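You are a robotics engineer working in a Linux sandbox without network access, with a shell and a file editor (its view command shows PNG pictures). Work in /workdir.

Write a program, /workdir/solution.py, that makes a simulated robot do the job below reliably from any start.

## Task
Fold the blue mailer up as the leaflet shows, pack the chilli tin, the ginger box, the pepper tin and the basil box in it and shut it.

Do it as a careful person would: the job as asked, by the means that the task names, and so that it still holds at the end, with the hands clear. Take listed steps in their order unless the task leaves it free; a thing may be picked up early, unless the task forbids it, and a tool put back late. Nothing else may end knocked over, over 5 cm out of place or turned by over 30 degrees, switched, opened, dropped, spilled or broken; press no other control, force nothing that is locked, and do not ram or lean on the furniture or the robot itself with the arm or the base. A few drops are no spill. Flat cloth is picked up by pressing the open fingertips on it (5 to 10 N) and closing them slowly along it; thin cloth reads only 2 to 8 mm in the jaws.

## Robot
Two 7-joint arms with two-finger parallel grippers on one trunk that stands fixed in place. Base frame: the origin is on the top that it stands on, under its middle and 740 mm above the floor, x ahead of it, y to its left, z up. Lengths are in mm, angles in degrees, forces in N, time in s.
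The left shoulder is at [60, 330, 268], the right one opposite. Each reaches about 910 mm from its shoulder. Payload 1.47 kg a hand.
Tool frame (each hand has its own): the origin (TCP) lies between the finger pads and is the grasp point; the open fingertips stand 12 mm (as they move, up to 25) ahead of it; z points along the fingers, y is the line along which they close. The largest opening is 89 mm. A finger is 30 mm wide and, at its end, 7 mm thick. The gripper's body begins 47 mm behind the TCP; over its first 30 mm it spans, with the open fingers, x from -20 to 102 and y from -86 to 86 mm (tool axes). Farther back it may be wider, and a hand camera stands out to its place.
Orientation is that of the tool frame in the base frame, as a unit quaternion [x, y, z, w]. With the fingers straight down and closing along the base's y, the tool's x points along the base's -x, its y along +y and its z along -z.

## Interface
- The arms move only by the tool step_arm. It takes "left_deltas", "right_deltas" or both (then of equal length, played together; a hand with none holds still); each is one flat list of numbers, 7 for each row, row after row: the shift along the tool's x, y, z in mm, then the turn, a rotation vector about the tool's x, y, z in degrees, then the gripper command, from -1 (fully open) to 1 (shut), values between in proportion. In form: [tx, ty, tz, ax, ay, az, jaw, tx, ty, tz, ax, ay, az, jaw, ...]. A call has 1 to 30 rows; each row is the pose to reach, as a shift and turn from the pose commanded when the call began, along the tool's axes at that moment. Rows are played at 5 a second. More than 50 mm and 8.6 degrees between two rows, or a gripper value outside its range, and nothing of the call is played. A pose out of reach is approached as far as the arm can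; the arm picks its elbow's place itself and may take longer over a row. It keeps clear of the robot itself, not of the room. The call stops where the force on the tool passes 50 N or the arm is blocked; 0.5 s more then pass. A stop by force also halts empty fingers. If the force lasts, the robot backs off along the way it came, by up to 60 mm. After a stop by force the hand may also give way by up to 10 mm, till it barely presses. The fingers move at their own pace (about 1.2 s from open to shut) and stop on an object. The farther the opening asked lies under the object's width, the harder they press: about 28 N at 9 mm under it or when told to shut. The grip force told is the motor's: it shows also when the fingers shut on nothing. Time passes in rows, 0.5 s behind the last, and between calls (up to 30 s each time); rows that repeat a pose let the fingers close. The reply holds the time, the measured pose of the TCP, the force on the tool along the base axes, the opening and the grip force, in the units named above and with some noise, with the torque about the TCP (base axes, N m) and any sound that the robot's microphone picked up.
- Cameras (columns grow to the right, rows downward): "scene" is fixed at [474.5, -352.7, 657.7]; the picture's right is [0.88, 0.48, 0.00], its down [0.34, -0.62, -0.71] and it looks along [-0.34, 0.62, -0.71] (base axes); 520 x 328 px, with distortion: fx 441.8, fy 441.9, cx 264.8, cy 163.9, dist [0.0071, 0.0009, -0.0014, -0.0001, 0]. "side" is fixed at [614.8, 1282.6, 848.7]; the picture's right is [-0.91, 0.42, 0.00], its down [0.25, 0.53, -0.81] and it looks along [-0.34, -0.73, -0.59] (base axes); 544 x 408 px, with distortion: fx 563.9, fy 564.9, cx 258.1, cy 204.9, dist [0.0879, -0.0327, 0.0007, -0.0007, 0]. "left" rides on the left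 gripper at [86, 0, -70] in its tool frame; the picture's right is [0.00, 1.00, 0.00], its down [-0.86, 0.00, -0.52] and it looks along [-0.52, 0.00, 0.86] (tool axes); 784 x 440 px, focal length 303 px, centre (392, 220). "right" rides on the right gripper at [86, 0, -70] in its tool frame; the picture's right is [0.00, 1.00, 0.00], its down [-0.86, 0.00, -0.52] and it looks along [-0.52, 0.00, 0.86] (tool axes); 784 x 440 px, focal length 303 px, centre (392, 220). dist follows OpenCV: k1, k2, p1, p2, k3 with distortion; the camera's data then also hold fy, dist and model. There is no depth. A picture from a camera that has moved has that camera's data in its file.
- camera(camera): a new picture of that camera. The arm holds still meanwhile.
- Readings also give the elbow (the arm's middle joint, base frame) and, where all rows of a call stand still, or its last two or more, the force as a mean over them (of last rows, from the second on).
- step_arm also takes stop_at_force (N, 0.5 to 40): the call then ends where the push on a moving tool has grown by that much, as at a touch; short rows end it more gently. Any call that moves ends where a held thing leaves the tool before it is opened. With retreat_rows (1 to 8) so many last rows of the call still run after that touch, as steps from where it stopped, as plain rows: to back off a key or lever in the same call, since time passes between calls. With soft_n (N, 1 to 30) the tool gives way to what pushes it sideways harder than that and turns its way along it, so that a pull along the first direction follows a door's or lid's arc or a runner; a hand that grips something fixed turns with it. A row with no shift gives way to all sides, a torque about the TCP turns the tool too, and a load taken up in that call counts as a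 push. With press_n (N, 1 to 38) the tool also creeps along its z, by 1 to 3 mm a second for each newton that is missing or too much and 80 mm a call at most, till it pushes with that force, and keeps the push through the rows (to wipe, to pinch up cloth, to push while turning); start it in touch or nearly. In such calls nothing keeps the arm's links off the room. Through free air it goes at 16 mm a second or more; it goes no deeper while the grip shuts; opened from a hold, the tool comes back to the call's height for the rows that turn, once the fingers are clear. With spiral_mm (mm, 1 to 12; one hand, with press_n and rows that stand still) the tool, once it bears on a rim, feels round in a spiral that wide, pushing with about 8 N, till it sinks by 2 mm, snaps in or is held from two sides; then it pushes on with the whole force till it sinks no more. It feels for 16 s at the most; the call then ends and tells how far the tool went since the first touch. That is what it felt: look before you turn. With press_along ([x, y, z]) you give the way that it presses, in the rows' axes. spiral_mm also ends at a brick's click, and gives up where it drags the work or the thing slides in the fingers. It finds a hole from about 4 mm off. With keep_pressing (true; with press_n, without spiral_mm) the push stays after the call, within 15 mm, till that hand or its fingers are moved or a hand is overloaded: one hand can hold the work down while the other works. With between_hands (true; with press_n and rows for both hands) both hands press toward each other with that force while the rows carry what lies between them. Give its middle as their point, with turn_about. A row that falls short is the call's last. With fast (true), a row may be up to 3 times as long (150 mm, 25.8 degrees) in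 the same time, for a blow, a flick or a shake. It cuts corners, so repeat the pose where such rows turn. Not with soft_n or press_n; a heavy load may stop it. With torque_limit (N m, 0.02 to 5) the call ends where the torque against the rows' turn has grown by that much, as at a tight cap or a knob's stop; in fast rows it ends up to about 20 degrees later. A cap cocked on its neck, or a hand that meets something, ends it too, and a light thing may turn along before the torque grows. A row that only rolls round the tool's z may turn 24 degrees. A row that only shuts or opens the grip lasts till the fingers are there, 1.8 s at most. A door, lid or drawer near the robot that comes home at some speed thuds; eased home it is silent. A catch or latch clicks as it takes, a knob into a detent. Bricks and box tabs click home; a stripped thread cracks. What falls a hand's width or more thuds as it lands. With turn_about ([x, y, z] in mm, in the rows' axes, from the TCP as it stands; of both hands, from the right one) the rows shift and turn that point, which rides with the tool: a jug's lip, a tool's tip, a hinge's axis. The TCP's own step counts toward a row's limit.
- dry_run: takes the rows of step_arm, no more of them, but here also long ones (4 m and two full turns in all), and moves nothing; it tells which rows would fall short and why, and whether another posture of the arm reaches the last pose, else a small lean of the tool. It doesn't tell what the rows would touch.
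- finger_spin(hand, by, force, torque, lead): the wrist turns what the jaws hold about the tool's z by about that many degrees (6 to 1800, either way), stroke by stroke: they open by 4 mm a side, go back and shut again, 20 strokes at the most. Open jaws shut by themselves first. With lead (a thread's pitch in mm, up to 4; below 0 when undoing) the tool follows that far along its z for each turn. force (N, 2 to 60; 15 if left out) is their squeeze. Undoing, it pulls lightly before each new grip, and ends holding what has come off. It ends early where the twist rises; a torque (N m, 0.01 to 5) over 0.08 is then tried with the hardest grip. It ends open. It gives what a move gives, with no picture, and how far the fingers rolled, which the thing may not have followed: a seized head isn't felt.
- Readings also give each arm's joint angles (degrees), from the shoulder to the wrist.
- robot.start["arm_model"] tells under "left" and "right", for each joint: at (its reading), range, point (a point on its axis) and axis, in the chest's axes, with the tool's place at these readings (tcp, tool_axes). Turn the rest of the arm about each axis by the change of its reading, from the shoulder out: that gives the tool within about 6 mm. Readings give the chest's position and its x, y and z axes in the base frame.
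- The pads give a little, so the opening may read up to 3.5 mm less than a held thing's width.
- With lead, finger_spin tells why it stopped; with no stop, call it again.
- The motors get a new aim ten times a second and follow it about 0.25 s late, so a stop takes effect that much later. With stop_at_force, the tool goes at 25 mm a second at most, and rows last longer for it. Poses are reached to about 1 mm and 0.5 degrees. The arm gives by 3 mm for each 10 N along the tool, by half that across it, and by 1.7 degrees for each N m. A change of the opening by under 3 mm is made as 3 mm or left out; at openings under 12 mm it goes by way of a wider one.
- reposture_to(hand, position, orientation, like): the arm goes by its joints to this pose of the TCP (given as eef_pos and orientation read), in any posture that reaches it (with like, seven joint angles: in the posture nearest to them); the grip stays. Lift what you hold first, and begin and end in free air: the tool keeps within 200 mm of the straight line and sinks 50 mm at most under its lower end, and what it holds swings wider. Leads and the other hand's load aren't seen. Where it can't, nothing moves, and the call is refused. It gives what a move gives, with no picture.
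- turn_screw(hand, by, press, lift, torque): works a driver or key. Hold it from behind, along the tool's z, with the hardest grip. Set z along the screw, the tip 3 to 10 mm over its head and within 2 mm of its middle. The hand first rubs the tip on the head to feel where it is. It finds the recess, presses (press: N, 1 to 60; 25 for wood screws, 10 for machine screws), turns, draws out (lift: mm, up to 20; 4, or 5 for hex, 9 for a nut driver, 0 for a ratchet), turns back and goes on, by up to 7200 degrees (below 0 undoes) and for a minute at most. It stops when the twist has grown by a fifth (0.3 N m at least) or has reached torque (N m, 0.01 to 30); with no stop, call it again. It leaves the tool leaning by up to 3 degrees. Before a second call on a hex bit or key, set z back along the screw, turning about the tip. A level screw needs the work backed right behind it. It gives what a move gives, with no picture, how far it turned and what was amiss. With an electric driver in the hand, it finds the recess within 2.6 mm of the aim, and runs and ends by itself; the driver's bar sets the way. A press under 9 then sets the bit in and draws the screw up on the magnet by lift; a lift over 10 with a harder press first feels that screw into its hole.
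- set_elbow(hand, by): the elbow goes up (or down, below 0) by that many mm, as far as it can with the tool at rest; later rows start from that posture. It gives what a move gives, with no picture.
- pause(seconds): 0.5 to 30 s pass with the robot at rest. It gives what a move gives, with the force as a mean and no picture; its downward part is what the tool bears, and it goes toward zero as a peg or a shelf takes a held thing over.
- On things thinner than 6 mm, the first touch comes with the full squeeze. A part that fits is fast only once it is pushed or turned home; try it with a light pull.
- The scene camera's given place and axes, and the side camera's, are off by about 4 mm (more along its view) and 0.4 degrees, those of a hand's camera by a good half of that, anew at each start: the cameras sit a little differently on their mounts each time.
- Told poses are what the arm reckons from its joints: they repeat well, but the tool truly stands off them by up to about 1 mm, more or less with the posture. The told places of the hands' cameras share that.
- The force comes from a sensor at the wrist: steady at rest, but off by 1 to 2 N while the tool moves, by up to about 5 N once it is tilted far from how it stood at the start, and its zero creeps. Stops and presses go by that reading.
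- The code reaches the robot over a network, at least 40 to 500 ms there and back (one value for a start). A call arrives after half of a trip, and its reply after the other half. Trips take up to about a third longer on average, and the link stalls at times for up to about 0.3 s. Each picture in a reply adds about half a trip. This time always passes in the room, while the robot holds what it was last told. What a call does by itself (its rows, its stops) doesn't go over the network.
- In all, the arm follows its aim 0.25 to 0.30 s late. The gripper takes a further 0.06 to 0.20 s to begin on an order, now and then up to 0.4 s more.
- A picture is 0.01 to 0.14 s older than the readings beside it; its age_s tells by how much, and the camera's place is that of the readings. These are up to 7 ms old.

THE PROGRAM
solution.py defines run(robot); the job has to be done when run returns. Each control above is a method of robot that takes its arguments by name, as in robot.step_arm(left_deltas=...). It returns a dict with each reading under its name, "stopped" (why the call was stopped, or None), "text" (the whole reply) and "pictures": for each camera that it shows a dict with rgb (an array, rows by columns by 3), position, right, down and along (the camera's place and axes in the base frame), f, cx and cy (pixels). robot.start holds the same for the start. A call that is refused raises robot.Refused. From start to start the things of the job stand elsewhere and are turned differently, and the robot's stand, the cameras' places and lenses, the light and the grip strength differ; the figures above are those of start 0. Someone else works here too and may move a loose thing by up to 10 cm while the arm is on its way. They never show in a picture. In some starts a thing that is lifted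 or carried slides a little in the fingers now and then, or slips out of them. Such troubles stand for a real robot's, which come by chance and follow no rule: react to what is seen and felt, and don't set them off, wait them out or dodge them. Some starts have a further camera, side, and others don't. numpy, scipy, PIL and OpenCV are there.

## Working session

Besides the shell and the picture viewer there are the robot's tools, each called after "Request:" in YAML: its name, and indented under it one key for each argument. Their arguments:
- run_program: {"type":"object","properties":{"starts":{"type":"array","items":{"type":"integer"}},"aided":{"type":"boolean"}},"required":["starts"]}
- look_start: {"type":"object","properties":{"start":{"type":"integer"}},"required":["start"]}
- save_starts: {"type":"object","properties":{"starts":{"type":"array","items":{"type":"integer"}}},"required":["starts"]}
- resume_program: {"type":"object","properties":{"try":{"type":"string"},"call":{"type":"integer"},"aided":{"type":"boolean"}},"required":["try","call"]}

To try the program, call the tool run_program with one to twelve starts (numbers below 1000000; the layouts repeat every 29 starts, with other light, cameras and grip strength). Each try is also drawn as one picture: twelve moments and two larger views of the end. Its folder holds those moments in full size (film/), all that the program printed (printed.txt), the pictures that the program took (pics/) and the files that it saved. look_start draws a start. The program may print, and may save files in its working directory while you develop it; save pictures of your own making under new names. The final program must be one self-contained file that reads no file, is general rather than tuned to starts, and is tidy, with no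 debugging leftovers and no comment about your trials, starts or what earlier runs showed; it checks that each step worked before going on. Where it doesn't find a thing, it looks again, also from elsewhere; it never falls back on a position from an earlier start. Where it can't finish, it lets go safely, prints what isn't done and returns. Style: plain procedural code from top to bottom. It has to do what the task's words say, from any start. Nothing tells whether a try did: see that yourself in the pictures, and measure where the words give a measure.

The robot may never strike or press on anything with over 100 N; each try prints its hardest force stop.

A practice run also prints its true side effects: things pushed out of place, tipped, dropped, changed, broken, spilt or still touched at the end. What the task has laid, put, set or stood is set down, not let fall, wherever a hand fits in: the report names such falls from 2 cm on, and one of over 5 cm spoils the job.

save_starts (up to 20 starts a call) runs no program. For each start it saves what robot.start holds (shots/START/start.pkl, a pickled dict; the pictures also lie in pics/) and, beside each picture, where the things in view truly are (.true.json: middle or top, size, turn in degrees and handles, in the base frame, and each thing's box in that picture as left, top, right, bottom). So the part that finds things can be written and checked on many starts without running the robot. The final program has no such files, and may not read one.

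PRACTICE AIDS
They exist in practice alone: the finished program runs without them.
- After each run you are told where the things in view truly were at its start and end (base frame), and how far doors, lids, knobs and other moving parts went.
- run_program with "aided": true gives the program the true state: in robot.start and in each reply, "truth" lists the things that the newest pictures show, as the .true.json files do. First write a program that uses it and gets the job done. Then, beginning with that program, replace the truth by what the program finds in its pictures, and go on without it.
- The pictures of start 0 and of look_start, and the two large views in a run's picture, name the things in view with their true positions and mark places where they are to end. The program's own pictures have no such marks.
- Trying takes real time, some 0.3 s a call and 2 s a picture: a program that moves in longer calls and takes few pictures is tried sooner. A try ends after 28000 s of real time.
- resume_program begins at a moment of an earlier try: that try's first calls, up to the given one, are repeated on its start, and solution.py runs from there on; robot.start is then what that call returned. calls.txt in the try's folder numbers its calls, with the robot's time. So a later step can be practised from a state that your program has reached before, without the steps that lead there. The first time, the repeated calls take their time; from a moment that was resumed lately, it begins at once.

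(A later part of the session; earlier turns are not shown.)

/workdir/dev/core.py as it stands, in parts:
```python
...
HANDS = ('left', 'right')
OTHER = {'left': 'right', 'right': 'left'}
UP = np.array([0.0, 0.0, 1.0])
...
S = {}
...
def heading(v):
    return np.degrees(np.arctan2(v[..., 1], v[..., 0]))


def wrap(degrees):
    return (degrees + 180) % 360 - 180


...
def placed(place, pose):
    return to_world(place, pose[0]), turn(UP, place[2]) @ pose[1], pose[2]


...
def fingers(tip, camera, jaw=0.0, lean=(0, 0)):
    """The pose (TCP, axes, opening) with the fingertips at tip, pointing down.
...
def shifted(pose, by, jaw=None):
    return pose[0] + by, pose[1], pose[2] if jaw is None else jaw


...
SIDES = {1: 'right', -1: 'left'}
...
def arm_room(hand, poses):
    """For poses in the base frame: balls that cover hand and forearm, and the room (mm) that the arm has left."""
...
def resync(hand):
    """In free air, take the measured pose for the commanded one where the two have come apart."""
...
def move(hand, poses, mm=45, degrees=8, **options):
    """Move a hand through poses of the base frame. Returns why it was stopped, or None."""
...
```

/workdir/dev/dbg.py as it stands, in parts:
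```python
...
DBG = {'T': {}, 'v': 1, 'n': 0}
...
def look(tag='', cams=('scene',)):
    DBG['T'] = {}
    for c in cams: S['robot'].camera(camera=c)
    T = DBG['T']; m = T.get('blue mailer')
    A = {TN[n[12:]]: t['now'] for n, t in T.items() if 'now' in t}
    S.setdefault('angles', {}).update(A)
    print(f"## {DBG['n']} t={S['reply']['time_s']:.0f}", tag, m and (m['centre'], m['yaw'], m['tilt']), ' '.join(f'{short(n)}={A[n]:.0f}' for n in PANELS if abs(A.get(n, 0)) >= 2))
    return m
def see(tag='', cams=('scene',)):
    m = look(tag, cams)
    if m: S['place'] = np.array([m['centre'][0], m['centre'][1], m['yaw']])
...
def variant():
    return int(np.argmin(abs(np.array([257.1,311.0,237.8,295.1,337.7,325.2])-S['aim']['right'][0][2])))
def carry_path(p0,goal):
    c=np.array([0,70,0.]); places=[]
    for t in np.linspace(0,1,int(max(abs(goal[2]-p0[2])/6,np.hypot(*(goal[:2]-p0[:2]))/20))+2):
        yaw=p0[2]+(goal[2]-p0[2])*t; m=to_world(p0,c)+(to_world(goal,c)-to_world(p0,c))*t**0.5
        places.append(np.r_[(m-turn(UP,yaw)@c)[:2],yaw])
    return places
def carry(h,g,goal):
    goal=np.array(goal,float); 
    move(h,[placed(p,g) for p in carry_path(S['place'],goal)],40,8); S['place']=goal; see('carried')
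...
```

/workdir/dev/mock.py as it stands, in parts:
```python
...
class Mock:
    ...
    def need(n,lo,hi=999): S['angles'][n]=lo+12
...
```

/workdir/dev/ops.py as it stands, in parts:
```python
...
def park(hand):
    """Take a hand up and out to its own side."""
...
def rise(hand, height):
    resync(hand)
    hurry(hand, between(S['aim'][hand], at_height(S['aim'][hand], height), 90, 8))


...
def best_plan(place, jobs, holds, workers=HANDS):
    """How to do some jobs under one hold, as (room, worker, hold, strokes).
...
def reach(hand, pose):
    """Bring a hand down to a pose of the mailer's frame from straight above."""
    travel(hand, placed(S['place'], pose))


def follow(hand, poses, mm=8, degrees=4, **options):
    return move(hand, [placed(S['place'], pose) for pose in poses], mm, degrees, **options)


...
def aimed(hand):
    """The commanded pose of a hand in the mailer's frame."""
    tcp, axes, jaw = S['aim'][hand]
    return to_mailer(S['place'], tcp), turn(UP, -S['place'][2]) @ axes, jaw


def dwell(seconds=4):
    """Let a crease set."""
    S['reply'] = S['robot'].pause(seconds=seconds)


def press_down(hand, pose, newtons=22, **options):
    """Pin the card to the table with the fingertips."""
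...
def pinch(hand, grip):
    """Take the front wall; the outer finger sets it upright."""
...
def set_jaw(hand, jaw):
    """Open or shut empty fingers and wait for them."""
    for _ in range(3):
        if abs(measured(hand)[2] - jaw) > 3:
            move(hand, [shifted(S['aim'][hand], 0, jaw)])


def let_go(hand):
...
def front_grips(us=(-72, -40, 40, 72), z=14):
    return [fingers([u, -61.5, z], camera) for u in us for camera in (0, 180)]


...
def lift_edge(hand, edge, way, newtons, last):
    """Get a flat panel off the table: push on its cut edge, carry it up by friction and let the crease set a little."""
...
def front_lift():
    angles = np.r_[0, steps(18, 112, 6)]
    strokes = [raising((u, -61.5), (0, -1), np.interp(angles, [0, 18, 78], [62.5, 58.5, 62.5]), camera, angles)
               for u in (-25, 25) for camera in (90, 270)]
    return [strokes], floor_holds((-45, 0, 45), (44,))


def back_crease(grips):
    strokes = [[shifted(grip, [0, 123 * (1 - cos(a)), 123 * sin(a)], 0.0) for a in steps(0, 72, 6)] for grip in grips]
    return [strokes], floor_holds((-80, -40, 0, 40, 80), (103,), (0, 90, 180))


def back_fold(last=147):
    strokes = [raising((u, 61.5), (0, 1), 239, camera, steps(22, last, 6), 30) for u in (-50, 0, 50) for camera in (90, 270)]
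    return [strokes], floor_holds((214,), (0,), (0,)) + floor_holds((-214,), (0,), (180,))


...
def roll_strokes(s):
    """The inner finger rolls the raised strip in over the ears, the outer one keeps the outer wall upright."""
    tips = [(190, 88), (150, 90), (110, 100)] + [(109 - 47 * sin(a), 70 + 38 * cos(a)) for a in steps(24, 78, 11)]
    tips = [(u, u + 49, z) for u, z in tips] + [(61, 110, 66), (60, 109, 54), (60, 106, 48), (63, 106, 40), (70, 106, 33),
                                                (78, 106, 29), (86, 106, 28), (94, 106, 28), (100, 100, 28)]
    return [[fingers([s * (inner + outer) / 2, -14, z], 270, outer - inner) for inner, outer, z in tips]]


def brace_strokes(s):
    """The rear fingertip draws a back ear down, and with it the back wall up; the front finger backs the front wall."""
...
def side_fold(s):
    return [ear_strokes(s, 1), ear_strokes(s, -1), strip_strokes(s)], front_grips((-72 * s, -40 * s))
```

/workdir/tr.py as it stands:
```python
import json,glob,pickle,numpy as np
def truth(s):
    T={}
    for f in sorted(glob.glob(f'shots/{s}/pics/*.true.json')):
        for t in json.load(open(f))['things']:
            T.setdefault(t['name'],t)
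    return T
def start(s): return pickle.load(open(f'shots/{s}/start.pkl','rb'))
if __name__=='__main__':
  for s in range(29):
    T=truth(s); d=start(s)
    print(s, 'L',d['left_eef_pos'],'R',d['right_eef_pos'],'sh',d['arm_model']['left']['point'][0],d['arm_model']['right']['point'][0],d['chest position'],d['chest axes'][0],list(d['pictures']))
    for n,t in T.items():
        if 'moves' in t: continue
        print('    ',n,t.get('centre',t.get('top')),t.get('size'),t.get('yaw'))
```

```bash
cd /workdir && cat dev/dbg.py dev/m3.py dev/m4.py; cat b.sh l.sh m.py; cat dev/mock.py dev/chk.py
```

```text
# ---------------------------------------------------------------- dev only
import contextlib, traceback, pickle, time
np.set_printoptions(precision=1, suppress=True, linewidth=220)
TN = {'front wall': 'front', 'back wall': 'back', 'lid': 'lid', 'tuck flap': 'flap'}
for _d in ('left', 'right'):
    TN.update({_d + ' front ear': _d + ' front ear', _d + ' back ear': _d + ' back ear', _d + ' lid wing': _d + ' wing',
               _d + ' outer wall': _d + ' outer', _d + ' wall top': _d + ' top', _d + ' inner wall': _d + ' inner'})
DBG = {'T': {}, 'v': 1, 'n': 0}
def short(n): return ''.join(w[0] for w in n.split()) if ' ' in n else n
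class Spy:
    def __init__(self, robot): self.r = robot; self.start = robot.start; self.Refused = robot.Refused
    def __getattr__(self, name):
        def call(**kw):
            DBG['n'] += 1
            r = getattr(self.r, name)(**kw)
            t = r.get('truth') or []
            if isinstance(t, dict): t = t.get('things', [])
            if name == 'camera':
                for a in t: DBG['T'][a['name']] = a
            snd = {k: v for k, v in r.items() if 'sound' in k or 'heard' in k}
            if name not in ('camera', 'dry_run') and (DBG['v'] > 1 or snd or (r['stopped'] and 'as was asked' not in r['stopped'] and 'held thing' not in r['stopped'])):
                for h in HANDS:
                    if h + '_deltas' in kw or kw.get('hand') == h:
                        R = Rotation.from_quat(r[h + '_orientation']).as_matrix(); pl = S.get('place', (0, 0, 0)); Y = turn(UP, pl[2])
                        print(f"  #{DBG['n']} t={r['time_s']:.0f} {h[0]} tip", to_mailer(pl, r[h + '_eef_pos'] + R[:, 2] * tip_length(r[h + '_opening'])), 'F', np.array(r[h + '_contact_force']) @ Y,
                              'oF', np.array(r[OTHER[h] + '_contact_force']) @ Y, 'op', r[h + '_opening'], (r['stopped'] or '').split(';')[0].replace('the force on the tool changed by as much as was asked', 'force'), snd or '')
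            if r['stopped'] and ('limit' in r['stopped'] or 'blocked' in r['stopped']): print('   !!', name, r['stopped'], r['left_joint angles'], r['right_joint angles'], r['left_eef_pos'], r['right_eef_pos'])
            return r
        return call
def look(tag='', cams=('scene',)):
    DBG['T'] = {}
    for c in cams: S['robot'].camera(camera=c)
    T = DBG['T']; m = T.get('blue mailer')
    A = {TN[n[12:]]: t['now'] for n, t in T.items() if 'now' in t}
    S.setdefault('angles', {}).update(A)
    print(f"## {DBG['n']} t={S['reply']['time_s']:.0f}", tag, m and (m['centre'], m['yaw'], m['tilt']), ' '.join(f'{short(n)}={A[n]:.0f}' for n in PANELS if abs(A.get(n, 0)) >= 2))
    return m
def see(tag='', cams=('scene',)):
    m = look(tag, cams)
    if m: S['place'] = np.array([m['centre'][0], m['centre'][1], m['yaw']])
def run(robot):
    with open('log.txt', 'w') as f, contextlib.redirect_stdout(f):
        try:
            spy = Spy(robot)
            if 'arm_model' not in robot.start:
                spy.start = dict(spy.pause(seconds=0.5), arm_model={'left': {'point': [[60, 330, 0]]}, 'right': {'point': [[60, -330, 0]]}})
            begin(spy)
            main()
        except Exception: traceback.print_exc(file=f)
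        print('end', DBG['n'], S['reply']['time_s'], S['reply']['left_joint angles'], S['reply']['right_joint angles'])

def pause(t):
    S['reply'] = S['robot'].pause(seconds=t)
def lf(h): return force(h) @ turn(UP, S['place'][2])
def variant():
    return int(np.argmin(abs(np.array([257.1,311.0,237.8,295.1,337.7,325.2])-S['aim']['right'][0][2])))
def carry_path(p0,goal):
    c=np.array([0,70,0.]); places=[]
    for t in np.linspace(0,1,int(max(abs(goal[2]-p0[2])/6,np.hypot(*(goal[:2]-p0[:2]))/20))+2):
        yaw=p0[2]+(goal[2]-p0[2])*t; m=to_world(p0,c)+(to_world(goal,c)-to_world(p0,c))*t**0.5
        places.append(np.r_[(m-turn(UP,yaw)@c)[:2],yaw])
    return places
def carry(h,g,goal):
    goal=np.array(goal,float); 
    move(h,[placed(p,g) for p in carry_path(S['place'],goal)],40,8); S['place']=goal; see('carried')
def need(name,lo,hi=999):
    if not lo<=S['angles'].get(name,0)<=hi:
        see('recheck',('scene','side','left','right'))
        if not lo<=S['angles'].get(name,0)<=hi: raise Failed(name)
def side(s,V):
    goal=np.array([330,50*s,S['place'][2]+wrap(-90-S['place'][2])]); n=SIDES[s]
    room,h,g,(be,fe,sl,sr)=best_plan(goal,*side_fold(s)); o=OTHER[h]; print('side',s,room,h,g[0])
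    let_go(h); let_go(o); park(h)
    DBG['v']=2; pinch(o,g,S['angles']['front']); DBG['v']=1; look('pinched'); carry(o,g,goal); follow(o,[shifted(aimed(o),-2*UP)])
    for st,e in ((be,' back ear'),(fe,' front ear')):
        reach(h,st[0]); follow(h,st,12,8); dwell(3); look('pushed',(h,)); follow(h,st[:0:-2]+st[:1],30,8); rise(h,125); see('ear',(h,)); need(n+e,65)
    DBG['v']=2
    lift_edge(h,sl,(s,0),[6,5,7,6][V],20); dwell(3); look('pushed',(h,)); follow(h,[shifted(sl[-8],[s*5,0,0]),shifted(sl[18],[s*10,0,0])],35); rise(h,170); see('side',(h,)); need(n+' outer',30)
    reach(h,shifted(sr[0],[s*10,0,0]))
    for a,b in ((0,10),(10,15),(15,20),(20,23),(23,26)):
        follow(h,sr[a:b],12); look('roll',(h,))
    follow(h,[fingers([s*(106+i)/2,-8,28],270,106-i) for i in (90,94)]+[fingers([s*100,-8,28],270,j) for j in (8,4,0,0,0,0)]); look('squeezed',(h,'scene'))
    move_free(h,shifted(S['aim'][h],0,40)); rise(h,150); see('done',(h,'scene')); DBG['v']=1; need(n+' outer',80)
def main():
    V=variant(); print('variant',V); see('start')
    goal=np.array([320,0,270.])
    room,h,hold,(st,)=best_plan(S['place'],*front_lift()); press_down(OTHER[h],hold,32,keep_pressing=True)
    DBG['v']=2
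    lift_edge(h,st,(0,-1),16,28); dwell(2); look('pushed')
    DBG['v']=1
    follow(h,[shifted(st[18],[0,-10,30])],25); let_go(OTHER[h])
    see('front'); need('front',45)
    places=carry_path(S['place'],goal)
    room,h,g=max(((min(arm_room(h,[placed(p,g) for p in places])[1].min(),best_plan(goal,*back_crease([g]),[h])[0]),h,g) for h in HANDS for g in front_grips()),key=lambda a:a[0])
    print('carry',room,h,g[0]); o=OTHER[h]
    park(o)
    DBG['v']=2; pinch(h,g,S['angles']['front']); look('gripped'); DBG['v']=1
    carry(h,g,goal)
    if V!=2:
        room,_,hold,(st,)=best_plan(S['place'],*back_crease([aimed(h)]),[h])
        press_down(o,hold,20)
        follow(h,st,15); dwell(2); look('lifted')
        let_go(o); park(o)
        follow(h,st[::-1],20); see('down')
    room,_,hold,(st,)=best_plan(S['place'],*back_fold(),[h]); press_down(o,hold,22)
    let_go(h); rise(h,125); see('let go')
    if V==2:
        DBG['v']=2; st=raising((0,61.5),(0,1),239,90,np.r_[LIFT,124:148:6],30,(38,70)); lift_edge(h,st,(0,1),5,20); DBG['v']=1
    else:
        reach(h,shifted(st[0],[0,25,0])); follow(h,st,25)
    dwell(); print(lf(h),lf(o)); look('back pushed')
    follow(h,st[::-2][:8],49); see('back'); need('back',65)
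    side(1,V); side(-1,V)
def main():
    see('start',('scene','side','right')); DBG['v']=2; S['hold']['left']='pinch'; s=1
    room,h,g,(be,fe,sl)=best_plan(S['place'],*side_fold(s)); print(room,h,len(sl),heading(sl[0][1][:,0]))
    lead=lift_edge(h,sl[0],(s,0),10,46)
    follow(h,lead+sl[1:6],15,8); look('up',(h,))
    for a,b in ((6,14),(14,25),(25,35),(35,39),(39,42),(42,45),(45,99)):
        follow(h,sl[a:b],15,8); look('roll',(h,)); need('right outer',15)
    move(h,[S['aim'][h]]*6); look('squeezed',(h,'scene'))
    set_jaw(h,40); rise(h,150); see('done',(h,'scene','side'))
#!/bin/bash
cd /workdir; cat dev/core.py dev/ops.py dev/dbg.py dev/$1.py > solution.py
#!/bin/bash
cd /workdir; for d in $(ls -d runs/* | tail -${1:-1}); do echo "== $d"; cat $d/log.txt; done
import sys,cv2,glob,numpy as np
# usage: m.py run call...   (own call numbers of camera calls)
d=sorted(glob.glob('runs/'+sys.argv[1]+'*'))[-1]; ims=[]
calls=[l.split() for l in open(d+'/calls.txt')]
n_own=int(open(d+'/log.txt').read().split('\nend ')[-1].split()[0]); off=len(calls)-n_own
cam=[int(c[0])-off for c in calls if c[-1]=='camera']
fs=[f for f in sorted(glob.glob(d+'/pics/*.png')) if not f.split('/')[-1].startswith('000')]
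mp=dict(zip(cam[::-1],fs[::-1])); print('offset',off,len(cam),len(fs))
for n in sys.argv[2:]:
    im=cv2.imread(mp[int(n)]); im=cv2.resize(im,(520,328) if im.shape[1]<600 else (584,328),interpolation=cv2.INTER_AREA)[:,-552:][:,:520].copy(); cv2.putText(im,n,(5,20),0,.6,(0,255,255),2); ims.append(im)
c=2 if len(ims)<5 else 3
if len(ims)==1: cv2.imwrite('/tmp/m.png',cv2.imread(mp[int(n)])); sys.exit()
while len(ims)%c: ims.append(ims[0]*0)
cv2.imwrite('/tmp/m.png',np.vstack([np.hstack(ims[i:i+c]) for i in range(0,len(ims),c)]))
"""A kinematic stand-in for the robot, to catch plain bugs before a real try."""
import sys,time; sys.path.insert(0,'.')
import tr,numpy as np,runpy
from scipy.spatial.transform import Rotation as Ro
class Mock:
    class Refused(Exception): pass
    def __init__(s,n): s.start=tr.start(n); s.r=dict(s.start); s.T=tr.truth(n)
    def out(s,dt): s.r['time_s']+=dt+0.25; return dict(s.r,stopped=None,truth=list(s.T.values()))
    def step_arm(s,**k):
        for h in('left','right'):
            if h+'_deltas' in k:
                A=np.reshape(k[h+'_deltas'],(-1,7)); a=A[-1]; R=Ro.from_quat(s.r[h+'_orientation']); f=3 if k.get('fast') else 1
                assert len(A)<=30 and np.linalg.norm(np.diff(np.vstack([np.zeros(3),A[:,:3]]),axis=0),axis=1).max()<=50*f
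                s.r[h+'_eef_pos']=(s.r[h+'_eef_pos']+R.apply(a[:3])).tolist(); s.r[h+'_orientation']=(R*Ro.from_rotvec(np.radians(a[3:6]))).as_quat().tolist(); s.r[h+'_opening']=round((1-a[6])*44.4,1)
        return s.out(len(A)*.2+.5)
    def reposture_to(s,hand,position,orientation,like): s.r[hand+'_eef_pos']=position; s.r[hand+'_orientation']=orientation; s.r[hand+'_joint angles']=np.round(like).tolist(); return s.out(2)
    def pause(s,seconds): return s.out(seconds)
    def camera(s,camera): return s.out(0)
if __name__=='__main__':
    g={}; exec(open('solution.py').read(),g); S=g['S']
    see=g['see']
    def see2(tag='',cams=()):
        if 'place' not in S: see(tag)
        print('##',tag,round(S['reply']['time_s']),round(time.process_time(),1))
    def need(n,lo,hi=999): S['angles'][n]=lo+12
    g['see']=see2; g['need']=need; lk=g['look']; g['look']=lambda tag='',cams=('scene',): lk(tag,cams) if 'place' not in S else None
    g['begin'](g['Spy'](Mock(int(sys.argv[1])))); g['main']()
import sys; sys.path.insert(0,'.'); sys.path.insert(0,'dev')
import tr,types,time
exec(open('dev/core.py').read()+open('dev/ops.py').read())
np.set_printoptions(precision=1,suppress=True,linewidth=200)
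def boxd(P,lo,hi):
    d=np.maximum(np.array(lo)-P,P-np.array(hi)); return np.linalg.norm(np.maximum(d,0),axis=1)+np.minimum(d.max(1),0)
def segd(P,a,b,r,hx):
    a,b=np.array(a,float),np.array(b,float); Q=P[:,1:]; t=np.clip((Q-a)@(b-a)/((b-a)@(b-a)),0,1); d=np.c_[np.linalg.norm(Q-a-t[:,None]*(b-a),axis=1)-r,abs(P[:,0])-hx]
    return np.linalg.norm(np.maximum(d,0),axis=1)+np.minimum(d.max(1),0)
def handd(pose,P):
    P=(P-pose[0])@pose[1]; w=pose[2]/2; t=tip_length(pose[2]); Q=P.copy(); Q[:,1]=abs(Q[:,1])
    ey,ez=np.interp(2*w,[0,50,89],[45,67,81]),np.interp(2*w,[0,50,89],[-41,-51,-67])
    return {'tip':boxd(Q,[-15,w,t-9],[15,w+6.5,t]),'finger':boxd(Q,[-15.5,w,t-46],[15.5,w+13,t-9]),
      'link':np.minimum(np.minimum(segd(Q,(w+9,t-47),(w+20,t-59),6,14),segd(Q,(w+20,t-59),(ey,ez),6,8)),segd(Q,(w+9,t-47),(14,-50),6,14)),
      'body':boxd(Q,[-22,-47,-150],[27,47,-52])-5,'bbox':boxd(Q,[-57,-17,-121],[-30,17,-80]),'cam':boxd(Q,[76,-21,-98],[111,21,-63]),
      'wrist':np.where(P[:,2]<-130,np.hypot(P[:,0],P[:,1])-48,999)}
def panel_pts(angles,names=None):
    F=panel_frames(angles); out={}
    for n,(_,_,_,o) in PANELS.items():
        o=np.array(o,float); pts=[a+(b-a)*k for a,b in zip(o,np.roll(o,-1,0)) for k in np.linspace(0,1,int(np.linalg.norm(b-a)/3)+2)]
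        c=o.astype(np.float32)
        pts+=[(u,v) for u in np.arange(o[:,0].min(),o[:,0].max(),6) for v in np.arange(o[:,1].min(),o[:,1].max(),6) if cv2.pointPolygonTest(c,(float(u),float(v)),False)>0]
        out[n]=np.c_[np.array(pts),np.full(len(pts),1.5)]@F[n][0].T+F[n][1]
    return out
def check(pose,angles,lim=5,tag=''):
    o=[]
    for n,P in panel_pts(angles).items():
        for k,d in handd(pose,P).items():
            if d.min()-1.5<lim: o.append(f'{n}/{k}:{d.min()-1.5:.0f}')
    print(tag,pose[0]+pose[1][:,2]*tip_length(pose[2]),' '.join(o))
def why(place,op,workers=HANDS):
    room,w,hold,sts=best_plan(place,*op,workers); out=[f'{room:.0f} {w[0]} hold {hold[0][:2]} {heading(hold[1][:,0]):.0f}']
    def lim(h,ps):
        ps=[placed(place,p) for p in ps]; b,_=arm_room(h,ps)
        e,wr,j,reach=posture(h,np.array([p[0] for p in ps]),np.array([p[1] for p in ps]))
        d={'reach':reach.min()-15,'j6':2*(j[:,5].min()+15),'j4':3*(178-j[:,3].max()),'j7':175-abs(j[:,6]).max(),'j2':3*(j[:,1].min()+38),'j5':135-abs(j[:,4]).max(),'col':gap(b[:,:-3],S['columns'][h]).min(),'obs':gap(b,S['obstacles']).min()}
        return b,str({k:round(float(v)) for k,v in d.items() if v<25})
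    H,t=lim(OTHER[w],[hold]); out[0]+=t
    for st in sts:
        B,t=lim(w,st); a,b=B[:,:,None],H[:,None]; D=np.linalg.norm(a[...,:3]-b[...,:3],axis=-1)-a[...,3]-b[...,3]
        out.append(f'st {st[0][0][:2]} {heading(st[0][1][:,0]):.0f} {t} gap {D.min():.0f} {[int(i) for i in np.unravel_index(D.argmin(),D.shape)]}')
    return '\n      '.join(out)
```

```bash
cd /workdir && cat > dev/m5.py <<'EOF'
def ears(h,s,be,fe):
    n=SIDES[s]
    for st,e in ((be,' back ear'),(fe,' front ear')):
        reach(h,st[0]); follow(h,st,12,8); dwell(3); follow(h,st[:0:-2]+st[:1],30,8); rise(h,125); see('ear',(h,)); need(n+e,65)
def strip(h,s,sl):
    lead=lift_edge(h,sl[0],(s,0),10,46); follow(h,lead+sl[1:],15,8); dwell(2); look('laid',(h,))
    follow(h,[shifted(sl[-4],[0,0,25]),shifted(sl[-8],[s*25,0,10])],35); rise(h,170); see('strip',(h,)); need(SIDES[s]+' outer',30)
def roll(h,s):
    sr,=roll_strokes(s); reach(h,sr[0]); set_jaw(h,sr[0][2])
    for a,b in ((0,4),(4,9),(9,11),(11,13),(13,15),(15,17),(17,99)):
        follow(h,sr[a:b],8 if a else 20); look('roll',(h,))
    move(h,[S['aim'][h]]*6); look('squeezed',(h,'scene'))
def goto(x,y): return np.array([x,y,S['place'][2]+wrap(-90-S['place'][2])])
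def main():
    V=variant(); print('variant',V); see('start')
    goal=np.array([320,0,270.])
    room,h,hold,(st,)=best_plan(S['place'],*front_lift()); press_down(OTHER[h],hold,32,keep_pressing=True)
    DBG['v']=2
    lead=lift_edge(h,st[0],(0,-1),*[(16,32),(16,40),(18,32),(14,36)][V]); follow(h,lead+st[1:],12,8); dwell(2); look('pushed')
    DBG['v']=1
    follow(h,[shifted(st[8],[0,-10,30])],25); let_go(OTHER[h])
    see('front'); need('front',45)
    places=carry_path(S['place'],goal)
    room,h,g=max(((min(arm_room(h,[placed(p,g) for p in places])[1].min(),best_plan(goal,*back_crease([g]),[h])[0]),h,g) for h in HANDS for g in front_grips()),key=lambda a:a[0])
    print('carry',room,h,g[0]); o=OTHER[h]
    park(o); pinch(h,g); look('gripped'); carry(h,g,goal)
    room,_,hold,(st,)=best_plan(S['place'],*back_crease([aimed(h)]),[h])
    press_down(o,hold,20); follow(h,st,15); dwell(2); look('lifted'); let_go(o); park(o); follow(h,st[::-1],20); see('down')
    room,_,hold,(st,)=best_plan(S['place'],*back_fold(),[h]); press_down(o,hold,22)
    let_go(h); rise(h,125); see('let go')
    reach(h,shifted(st[0],[0,25,0])); follow(h,st,25); dwell(); look('back pushed')
    follow(h,st[::-2][:8],49); see('back'); need('back',65)
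    let_go(o); rise(h,290); park(h)
    R,L='right','left'
    room,h,g,(be,fe,sl)=best_plan(goto(330,50),side_fold(1)[0],[fingers([-72,-61.5,14],180)],[R]); print('side',room)
    park(R); pinch(L,g); look('pinched'); carry(L,g,goto(330,50)); follow(L,[shifted(aimed(L),-2*UP)])
    ears(R,1,be,fe); strip(R,1,sl)
    g=fingers([72,-61.5,14],0); DBG['v']=2; pinch(R,g); let_go(L); rise(L,125); DBG['v']=1; see('handed'); carry(R,aimed(R),goto(330,-50))
    room,h,g,(be,fe,sl)=best_plan(S['place'],side_fold(-1)[0],[g],[L]); print('side',room)
    ears(L,-1,be,fe); park(L); carry(R,aimed(R),goto(330,50))
    room,h,g,(br,)=best_plan(S['place'],[brace_strokes(-1)],[g],[L]); print('brace',room,heading(br[0][1][:,0])); DBG['v']=2
    set_jaw(L,88); reach(L,br[0]); resync(L); look('brace',(L,'scene'))
    for a,b in ((0,4),(4,7),(7,10),(10,99)):
        follow(L,br[a:b],3,3); look('brace',(L,))
    move(L,[S['aim'][L]]*6,press_n=[22,15,22,10][V],press_along=(-S['aim'][L][1][2]).tolist()); S['hold'][L]='press'; see('braced',(L,'scene',R)); need('back',84)
    let_go(R); rise(R,170); see('free',(R,)); roll(R,1); need('right inner',70); need('right top',60)
    S['hold'][R]='clamp'; set_jaw(L,88); let_go(L); rise(L,125); park(L); see('clamped'); carry(R,aimed(R),goto(330,-50))
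    strip(L,-1,sl); roll(L,-1); set_jaw(L,40); set_jaw(R,40); rise(L,170); rise(R,170); S['hold'][R]=None; park(L); park(R); see('done',('scene','side'))
EOF
./b.sh m5; python dev/mock.py 2 2>&1 | grep -v '^  #' | tail -50
```

```text
variant 0
## 1 t=0 start ([296.0, 37.0, 2.0], 117.0, 0) 
## start 0 0.6
## front 31 0.7
carry 31.683671008827716 left [-72.  -61.5  39. ]
## carried 47 0.8
## down 66 0.8
## let go 75 0.8
## back 90 0.9
side 13.415610119606498
## carried 107 0.9
## ear 124 0.9
## ear 141 0.9
## strip 168 1.0
## handed 176 1.0
## carried 178 1.0
side 13.415610119606535
## ear 194 1.0
## ear 212 1.0
## carried 216 1.0
brace 19.976706332994763 180.0
## braced 231 1.1
## free 234 1.1
   route 1 [array([301.1, 150. , 295. ]), array([373.2,  96.1, 295. ]), array([508.4, 369.2, 295. ]), array([418.7, 361.4, 295. ])]
## clamped 258 1.3
## carried 261 1.3
## strip 285 1.3
## done 312 1.4
```

Request:
run_program:
  starts: [2,31,60,89]
  aided: true

```text
start 2: the program ran to its end; ended at 37 s after 24 calls; force stops 1, the hardest at 50 N; side effects: none; picture: runs/024_start2/film.png
truly, at the start (base frame, mm): blue mailer middle [296.0, 37.0, 2.0], turned 117.0 degrees; chilli tin middle [126.0, 580.0, 15.0], turned -92.0 degrees; blue mailer inside top [292.0, 35.0, 3.0], turned 117.0 degrees; ginger box middle [206.0, 577.0, 15.0], turned -92.0 degrees; pepper tin middle [286.0, 575.0, 15.0], turned -92.0 degrees; basil box middle [366.0, 572.0, 15.0], turned -92.0 degrees; blue checked towel middle [-26.0, 793.0, 16.0], its own corners [[108.0, 782.0, 1.0], [63.0, 856.0, 5.0], [-166.0, 781.0, 3.0], [-64.0, 656.0, 1.0]], 30% lying open; blue mailer left front ear middle [435.0, -35.0, 2.0], turned to -0.0 degrees (shut 90.0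, open 0.0); blue mailer front wall middle [378.0, 79.0, 2.0], turned to 0.0 degrees (shut 90.0, open 0.0); blue mailer left outer wall middle [357.0, -84.0, 2.0], turned to 0.0 degrees (shut 90.0, open 0.0); green napkin middle [253.0, 786.0, 18.0], its own corners [[283.0, 770.0, 1.0], [293.0, 891.0, 10.0], [157.0, 781.0, 51.0], [183.0, 709.0, 1.0]], 30% lying open; blue mailer left wall top middle [373.0, -115.0, 2.0], turned to 0.0 degrees (shut 90.0, open 0.0); blue mailer left inner wall middle [388.0, -145.0, 2.0], turned to 0.0 degrees (shut 90.0, open 0.0); blue mailer right front ear middle [320.0, 192.0, 2.0], turned to -0.0 degrees (shut 90.0, open 0.0); white parts tray middle [246.0, 576.0, 6.0], turned -92.0 degrees; blue mailer left back ear middle [272.0, -118.0, 2.0], turned to 0.0 degrees (shut 90.0, open 0.0)
truly, at the end (base frame, mm): blue mailer middle [266.0, 21.0, 2.0], turned 119.0 degrees; chilli tin middle [126.0, 580.0, 15.0], turned -92.0 degrees; blue mailer inside top [263.0, 19.0, 3.0], turned 119.0 degrees; ginger box middle [206.0, 577.0, 15.0], turned -92.0 degrees; pepper tin middle [286.0, 575.0, 15.0], turned -92.0 degrees; basil box middle [366.0, 572.0, 15.0], turned -92.0 degrees; blue mailer left outer wall middle [332.0, -97.0, 2.0], turned to 0.0 degrees (shut 90.0, open 0.0); blue mailer back wall middle [185.0, -24.0, 2.0], turned to 0.0 degrees (shut 90.0, open 0.0); blue mailer front wall middle [347.0, 66.0, 2.0], turned to 0.4 degrees (shut 90.0, open 0.0); blue mailer left back ear middle [248.0, -135.0, 2.0], turned to 0.1 degrees (shut 90.0, open 0.0); blue mailer left wall top middle [348.0, -128.0, 2.0], turned to 0.0 degrees (shut 90.0, open 0.0); blue mailer left front ear middle [408.0, -46.0, 2.0], turned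 to 0.0 degrees (shut 90.0, open 0.0); blue mailer right front ear middle [285.0, 177.0, 2.0], turned to 0.0 degrees (shut 90.0, open 0.0); blue mailer left inner wall middle [365.0, -158.0, 2.0], turned to -0.0 degrees (shut 90.0, open 0.0); blue mailer right outer wall middle [201.0, 139.0, 2.0], turned to -0.0 degrees (shut 90.0, open 0.0); blue mailer lid middle [105.0, -69.0, 2.0], turned to -0.0 degrees (shut 90.0, open 0.0)
truly, parts that move: blue mailer left front ear turns from 90 (shut) to 0 (open) degrees: -0 at the start, -0 to -0 on the way, 0 at the end; blue mailer front wall turns from 90 (shut) to 0 (open) degrees: 0 at the start, 0 to 0.4 on the way, 0.4 at the end; blue mailer left outer wall turns from 90 (shut) to 0 (open) degrees: 0 at the start, 0 to 0.2 on the way, 0 at the end; blue mailer left wall top turns from 90 (shut) to 0 (open) degrees: 0 at the start, 0 to 0 on the way, 0 at the end; blue mailer left inner wall turns from 90 (shut) to 0 (open) degrees: 0 at the start, 0 to 0 on the way, -0 at the end; blue mailer right front ear turns from 90 (shut) to 0 (open) degrees: -0 at the start, -0 to -0 on the way, 0 at the end; blue mailer left back ear turns from 90 (shut) to 0 (open) degrees: 0 at the start, 0 to 0.2 on the way, 0.1 at the end; blue mailer back wall turns from 90 (shut) to 0 (open) degrees: -0 at the start, -0 to -0 on the way, 0 at the end

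start 31: the program ran to its end; ended at 288 s after 145 calls; force stops 0; side effects: parcel front is still touched; parcel right inner is still touched; picture: runs/024_start31/film.png
truly, at the start (base frame, mm): blue mailer middle [296.0, 37.0, 2.0], turned 117.0 degrees; chilli tin middle [126.0, 580.0, 15.0], turned -92.0 degrees; blue mailer inside top [292.0, 35.0, 3.0], turned 117.0 degrees; ginger box middle [206.0, 577.0, 15.0], turned -92.0 degrees; pepper tin middle [286.0, 575.0, 15.0], turned -92.0 degrees; basil box middle [366.0, 572.0, 15.0], turned -92.0 degrees; blue checked towel middle [-26.0, 793.0, 16.0], its own corners [[108.0, 782.0, 1.0], [63.0, 856.0, 5.0], [-166.0, 781.0, 3.0], [-64.0, 656.0, 1.0]], 30% lying open; blue mailer left front ear middle [435.0, -35.0, 2.0], turned to -0.0 degrees (shut 90.0, open 0.0); blue mailer front wall middle [378.0, 79.0, 2.0], turned to 0.0 degrees (shut 90.0, open 0.0); green napkin middle [253.0, 786.0, 18.0], its own corners [[283.0, 770.0, 1.0], [293.0, 891.0, 10.0], [157.0, 781.0, 51.0], [183.0, 709.0, 1.0]], 30% lying open; blue mailer left outer wall middle [357.0, -84.0, 2.0], turned to 0.0 degrees (shut 90.0, open 0.0); blue mailer left wall top middle [373.0, -115.0, 2.0], turned to 0.0 degrees (shut 90.0, open 0.0); blue mailer left inner wall middle [388.0, -145.0, 2.0], turned to 0.0 degrees (shut 90.0, open 0.0); blue mailer right front ear middle [320.0, 192.0, 2.0], turned to -0.0 degrees (shut 90.0, open 0.0); white parts tray middle [246.0, 576.0, 6.0], turned -92.0 degrees; blue mailer left back ear middle [272.0, -118.0, 2.0], turned to 0.0 degrees (shut 90.0, open 0.0)
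truly, at the end (base frame, mm): blue mailer middle [332.0, 48.0, 3.0], turned -91.0 degrees; chilli tin middle [126.0, 580.0, 15.0], turned -92.0 degrees; blue mailer inside top [336.0, 48.0, 5.0], turned -91.0 degrees; ginger box middle [206.0, 577.0, 15.0], turned -92.0 degrees; pepper tin middle [286.0, 575.0, 15.0], turned -92.0 degrees; basil box middle [366.0, 572.0, 15.0], turned -92.0 degrees; blue mailer left front ear middle [300.0, 151.0, 36.0], turned to 86.2 degrees (shut 90.0, open 0.0); blue mailer right front ear middle [295.0, -52.0, 36.0], turned to 88.1 degrees (shut 90.0, open 0.0); blue mailer left outer wall middle [335.0, 183.0, 3.0], turned to 0.2 degrees (shut 90.0, open 0.0); blue mailer front wall middle [270.0, 50.0, 36.0], turned to 86.9 degrees (shut 90.0, open 0.0); blue mailer left back ear middle [378.0, 153.0, 38.0], turned to 78.4 degrees (shut 90.0, open 0.0); blue mailer right outer wall middle [330.0, -78.0, 25.0], turned to 44.4 degrees (shut 90.0, open 0.0); blue mailer left wall top middle [336.0, 218.0, 4.0], turned to -0.0 degrees (shut 90.0, open 0.0); blue mailer right wall top middle [330.0, -101.0, 51.0], turned to 25.8 degrees (shut 90.0, open 0.0); blue mailer right back ear middle [373.0, -57.0, 38.0], turned to 81.4 degrees (shut 90.0, open 0.0); blue mailer right inner wall middle [331.0, -105.0, 85.0], turned to 14.5 degrees (shut 90.0, open 0.0)
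truly, parts that move: blue mailer left front ear turns from 90 (shut) to 0 (open) degrees: -0 at the start, -0 to 150.5 on the way, 86.2 at the end; blue mailer front wall turns from 90 (shut) to 0 (open) degrees: 0 at the start, 0 to 109.7 on the way, 86.9 at the end; blue mailer left outer wall turns from 90 (shut) to 0 (open) degrees: 0 at the start, 0 to 0.3 on the way, 0.2 at the end; blue mailer left wall top turns from 90 (shut) to 0 (open) degrees: 0 at the start, 0 to 0 on the way, -0 at the end; blue mailer left inner wall turns from 90 (shut) to 0 (open) degrees: 0 at the start, 0 to 0 on the way, -0 at the end; blue mailer right front ear turns from 90 (shut) to 0 (open) degrees: -0 at the start, -0 to 153.7 on the way, 88.1 at the end; blue mailer left back ear turns from 90 (shut) to 0 (open) degrees: 0 at the start, -0.9 to 140.9 on the way, 78.4 at the end; blue mailer back wall turns from 90 (shut) to 0 (open) degrees: -0 at the start, -0 to 76.5 on the way, 70.1 at the end

start 60: the program ran to its end; ended at 321 s after 142 calls; force stops 0; side effects: parcel front is still touched; parcel left back ear is still touched; parcel right inner is still touched; picture: runs/024_start60/film.png
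truly, at the start (base frame, mm): blue mailer middle [296.0, 37.0, 2.0], turned 117.0 degrees; chilli tin middle [126.0, 580.0, 15.0], turned -92.0 degrees; blue mailer inside top [292.0, 35.0, 3.0], turned 117.0 degrees; ginger box middle [206.0, 577.0, 15.0], turned -92.0 degrees; pepper tin middle [286.0, 575.0, 15.0], turned -92.0 degrees; basil box middle [366.0, 572.0, 15.0], turned -92.0 degrees; blue mailer left front ear middle [435.0, -35.0, 2.0], turned to -0.0 degrees (shut 90.0, open 0.0); blue mailer front wall middle [378.0, 79.0, 2.0], turned to 0.0 degrees (shut 90.0, open 0.0); blue mailer left outer wall middle [357.0, -84.0, 2.0], turned to 0.0 degrees (shut 90.0, open 0.0); blue mailer left wall top middle [373.0, -115.0, 2.0], turned to 0.0 degrees (shut 90.0, open 0.0); blue mailer left inner wall middle [388.0, -145.0, 2.0], turned to 0.0 degrees (shut 90.0, open 0.0); blue mailer right front ear middle [320.0, 192.0, 2.0], turned to -0.0 degrees (shut 90.0, open 0.0); blue mailer left back ear middle [272.0, -118.0, 2.0], turned to 0.0 degrees (shut 90.0, open 0.0); blue mailer back wall middle [213.0, -5.0, 2.0], turned to -0.0 degrees (shut 90.0, open 0.0); blue checked towel middle [-26.0, 793.0, 16.0], its own corners [[108.0, 782.0, 1.0], [63.0, 856.0, 5.0], [-166.0, 781.0, 3.0], [-64.0, 656.0, 1.0]], 30% lying open; blue mailer right outer wall middle [235.0, 157.0, 2.0], turned to 0.0 degrees (shut 90.0, open 0.0)
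truly, at the end (base frame, mm): blue mailer middle [333.0, 48.0, 3.0], turned -92.0 degrees; chilli tin middle [126.0, 580.0, 15.0], turned -92.0 degrees; blue mailer inside top [337.0, 47.0, 4.0], turned -92.0 degrees; ginger box middle [206.0, 577.0, 15.0], turned -92.0 degrees; pepper tin middle [286.0, 575.0, 15.0], turned -92.0 degrees; basil box middle [366.0, 572.0, 15.0], turned -92.0 degrees; blue mailer left front ear middle [301.0, 150.0, 35.0], turned to 87.1 degrees (shut 90.0, open 0.0); blue mailer right front ear middle [296.0, -52.0, 35.0], turned to 88.1 degrees (shut 90.0, open 0.0); blue mailer left outer wall middle [337.0, 183.0, 3.0], turned to 0.2 degrees (shut 90.0, open 0.0); blue mailer front wall middle [271.0, 49.0, 36.0], turned to 87.0 degrees (shut 90.0, open 0.0); blue mailer left back ear middle [378.0, 153.0, 37.0], turned to 74.9 degrees (shut 90.0, open 0.0); blue mailer left wall top middle [338.0, 217.0, 3.0], turned to -0.0 degrees (shut 90.0, open 0.0); blue mailer right outer wall middle [330.0, -79.0, 24.0], turned to 42.8 degrees (shut 90.0, open 0.0); blue mailer right wall top middle [330.0, -103.0, 49.0], turned to 25.2 degrees (shut 90.0, open 0.0); blue mailer right back ear middle [372.0, -56.0, 37.0], turned to 83.9 degrees (shut 90.0, open 0.0); blue mailer right inner wall middle [331.0, -107.0, 83.0], turned to 17.1 degrees (shut 90.0, open 0.0)
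truly, parts that move: blue mailer left front ear turns from 90 (shut) to 0 (open) degrees: -0 at the start, -0 to 151.1 on the way, 87.1 at the end; blue mailer front wall turns from 90 (shut) to 0 (open) degrees: 0 at the start, 0 to 107.4 on the way, 87 at the end; blue mailer left outer wall turns from 90 (shut) to 0 (open) degrees: 0 at the start, 0 to 0.4 on the way, 0.2 at the end; blue mailer left wall top turns from 90 (shut) to 0 (open) degrees: 0 at the start, 0 to 0 on the way, -0 at the end; blue mailer left inner wall turns from 90 (shut) to 0 (open) degrees: 0 at the start, 0 to 0 on the way, -0 at the end; blue mailer right front ear turns from 90 (shut) to 0 (open) degrees: -0 at the start, -0 to 153.1 on the way, 88.1 at the end; blue mailer left back ear turns from 90 (shut) to 0 (open) degrees: 0 at the start, -1 to 140.6 on the way, 74.9 at the end; blue mailer back wall turns from 90 (shut) to 0 (open) degrees: -0 at the start, -0 to 77.1 on the way, 70.6 at the end

start 89: the program ran to its end; ended at 296 s after 145 calls; force stops 0; side effects: parcel front is still touched; parcel left back ear is still touched; parcel right inner is still touched; picture: runs/024_start89/film.png
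truly, at the start (base frame, mm): blue mailer middle [296.0, 37.0, 2.0], turned 117.0 degrees; chilli tin middle [126.0, 580.0, 15.0], turned -92.0 degrees; blue mailer inside top [292.0, 35.0, 3.0], turned 117.0 degrees; ginger box middle [206.0, 577.0, 15.0], turned -92.0 degrees; pepper tin middle [286.0, 575.0, 15.0], turned -92.0 degrees; basil box middle [366.0, 572.0, 15.0], turned -92.0 degrees; blue mailer left front ear middle [435.0, -35.0, 2.0], turned to -0.0 degrees (shut 90.0, open 0.0); blue mailer front wall middle [378.0, 79.0, 2.0], turned to 0.0 degrees (shut 90.0, open 0.0); blue mailer left outer wall middle [357.0, -84.0, 2.0], turned to 0.0 degrees (shut 90.0, open 0.0); blue mailer left wall top middle [373.0, -115.0, 2.0], turned to 0.0 degrees (shut 90.0, open 0.0); blue checked towel middle [-27.0, 793.0, 16.0], its own corners [[108.0, 782.0, 1.0], [63.0, 856.0, 5.0], [-166.0, 781.0, 3.0], [-64.0, 656.0, 1.0]], 30% lying open; blue mailer left inner wall middle [388.0, -145.0, 2.0], turned to 0.0 degrees (shut 90.0, open 0.0); blue mailer right front ear middle [320.0, 192.0, 2.0], turned to -0.0 degrees (shut 90.0, open 0.0); green napkin middle [253.0, 786.0, 18.0], its own corners [[283.0, 770.0, 1.0], [293.0, 891.0, 10.0], [157.0, 781.0, 51.0], [183.0, 709.0, 1.0]], 30% lying open; blue mailer left back ear middle [272.0, -118.0, 2.0], turned to 0.0 degrees (shut 90.0, open 0.0); blue mailer back wall middle [213.0, -5.0, 2.0], turned to -0.0 degrees (shut 90.0, open 0.0)
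truly, at the end (base frame, mm): blue mailer middle [332.0, 47.0, 2.0], turned -91.0 degrees; chilli tin middle [126.0, 580.0, 15.0], turned -92.0 degrees; blue mailer inside top [336.0, 47.0, 4.0], turned -91.0 degrees; ginger box middle [206.0, 577.0, 15.0], turned -92.0 degrees; pepper tin middle [286.0, 575.0, 15.0], turned -92.0 degrees; basil box middle [366.0, 572.0, 15.0], turned -92.0 degrees; blue mailer left front ear middle [299.0, 149.0, 34.0], turned to 87.1 degrees (shut 90.0, open 0.0); blue mailer right front ear middle [295.0, -53.0, 34.0], turned to 87.3 degrees (shut 90.0, open 0.0); blue mailer left back ear middle [368.0, 151.0, 31.0], turned to 80.2 degrees (shut 90.0, open 0.0); blue mailer front wall middle [270.0, 49.0, 35.0], turned to 87.5 degrees (shut 90.0, open 0.0); blue mailer left outer wall middle [335.0, 182.0, 3.0], turned to 0.2 degrees (shut 90.0, open 0.0); blue mailer right outer wall middle [330.0, -79.0, 24.0], turned to 42.3 degrees (shut 90.0, open 0.0); blue mailer left wall top middle [335.0, 217.0, 3.0], turned to -0.0 degrees (shut 90.0, open 0.0); blue mailer right back ear middle [363.0, -54.0, 31.0], turned to 88.2 degrees (shut 90.0, open 0.0); blue mailer right wall top middle [330.0, -104.0, 48.0], turned to 28.8 degrees (shut 90.0, open 0.0); blue mailer left lid wing middle [392.0, 162.0, 125.0], turned to 0.1 degrees (shut 90.0, open 0.0)
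truly, parts that move: blue mailer left front ear turns from 90 (shut) to 0 (open) degrees: -0 at the start, -0 to 151.8 on the way, 87.1 at the end; blue mailer front wall turns from 90 (shut) to 0 (open) degrees: 0 at the start, 0 to 110.3 on the way, 87.5 at the end; blue mailer left outer wall turns from 90 (shut) to 0 (open) degrees: 0 at the start, 0 to 0.2 on the way, 0.2 at the end; blue mailer left wall top turns from 90 (shut) to 0 (open) degrees: 0 at the start, 0 to 0 on the way, -0 at the end; blue mailer left inner wall turns from 90 (shut) to 0 (open) degrees: 0 at the start, 0 to 0 on the way, -0 at the end; blue mailer right front ear turns from 90 (shut) to 0 (open) degrees: -0 at the start, -0 to 152.7 on the way, 87.3 at the end; blue mailer left back ear turns from 90 (shut) to 0 (open) degrees: 0 at the start, -0.9 to 141.1 on the way, 80.2 at the end; blue mailer back wall turns from 90 (shut) to 0 (open) degrees: -0 at the start, -0 to 76.4 on the way, 72.3 at the end
```

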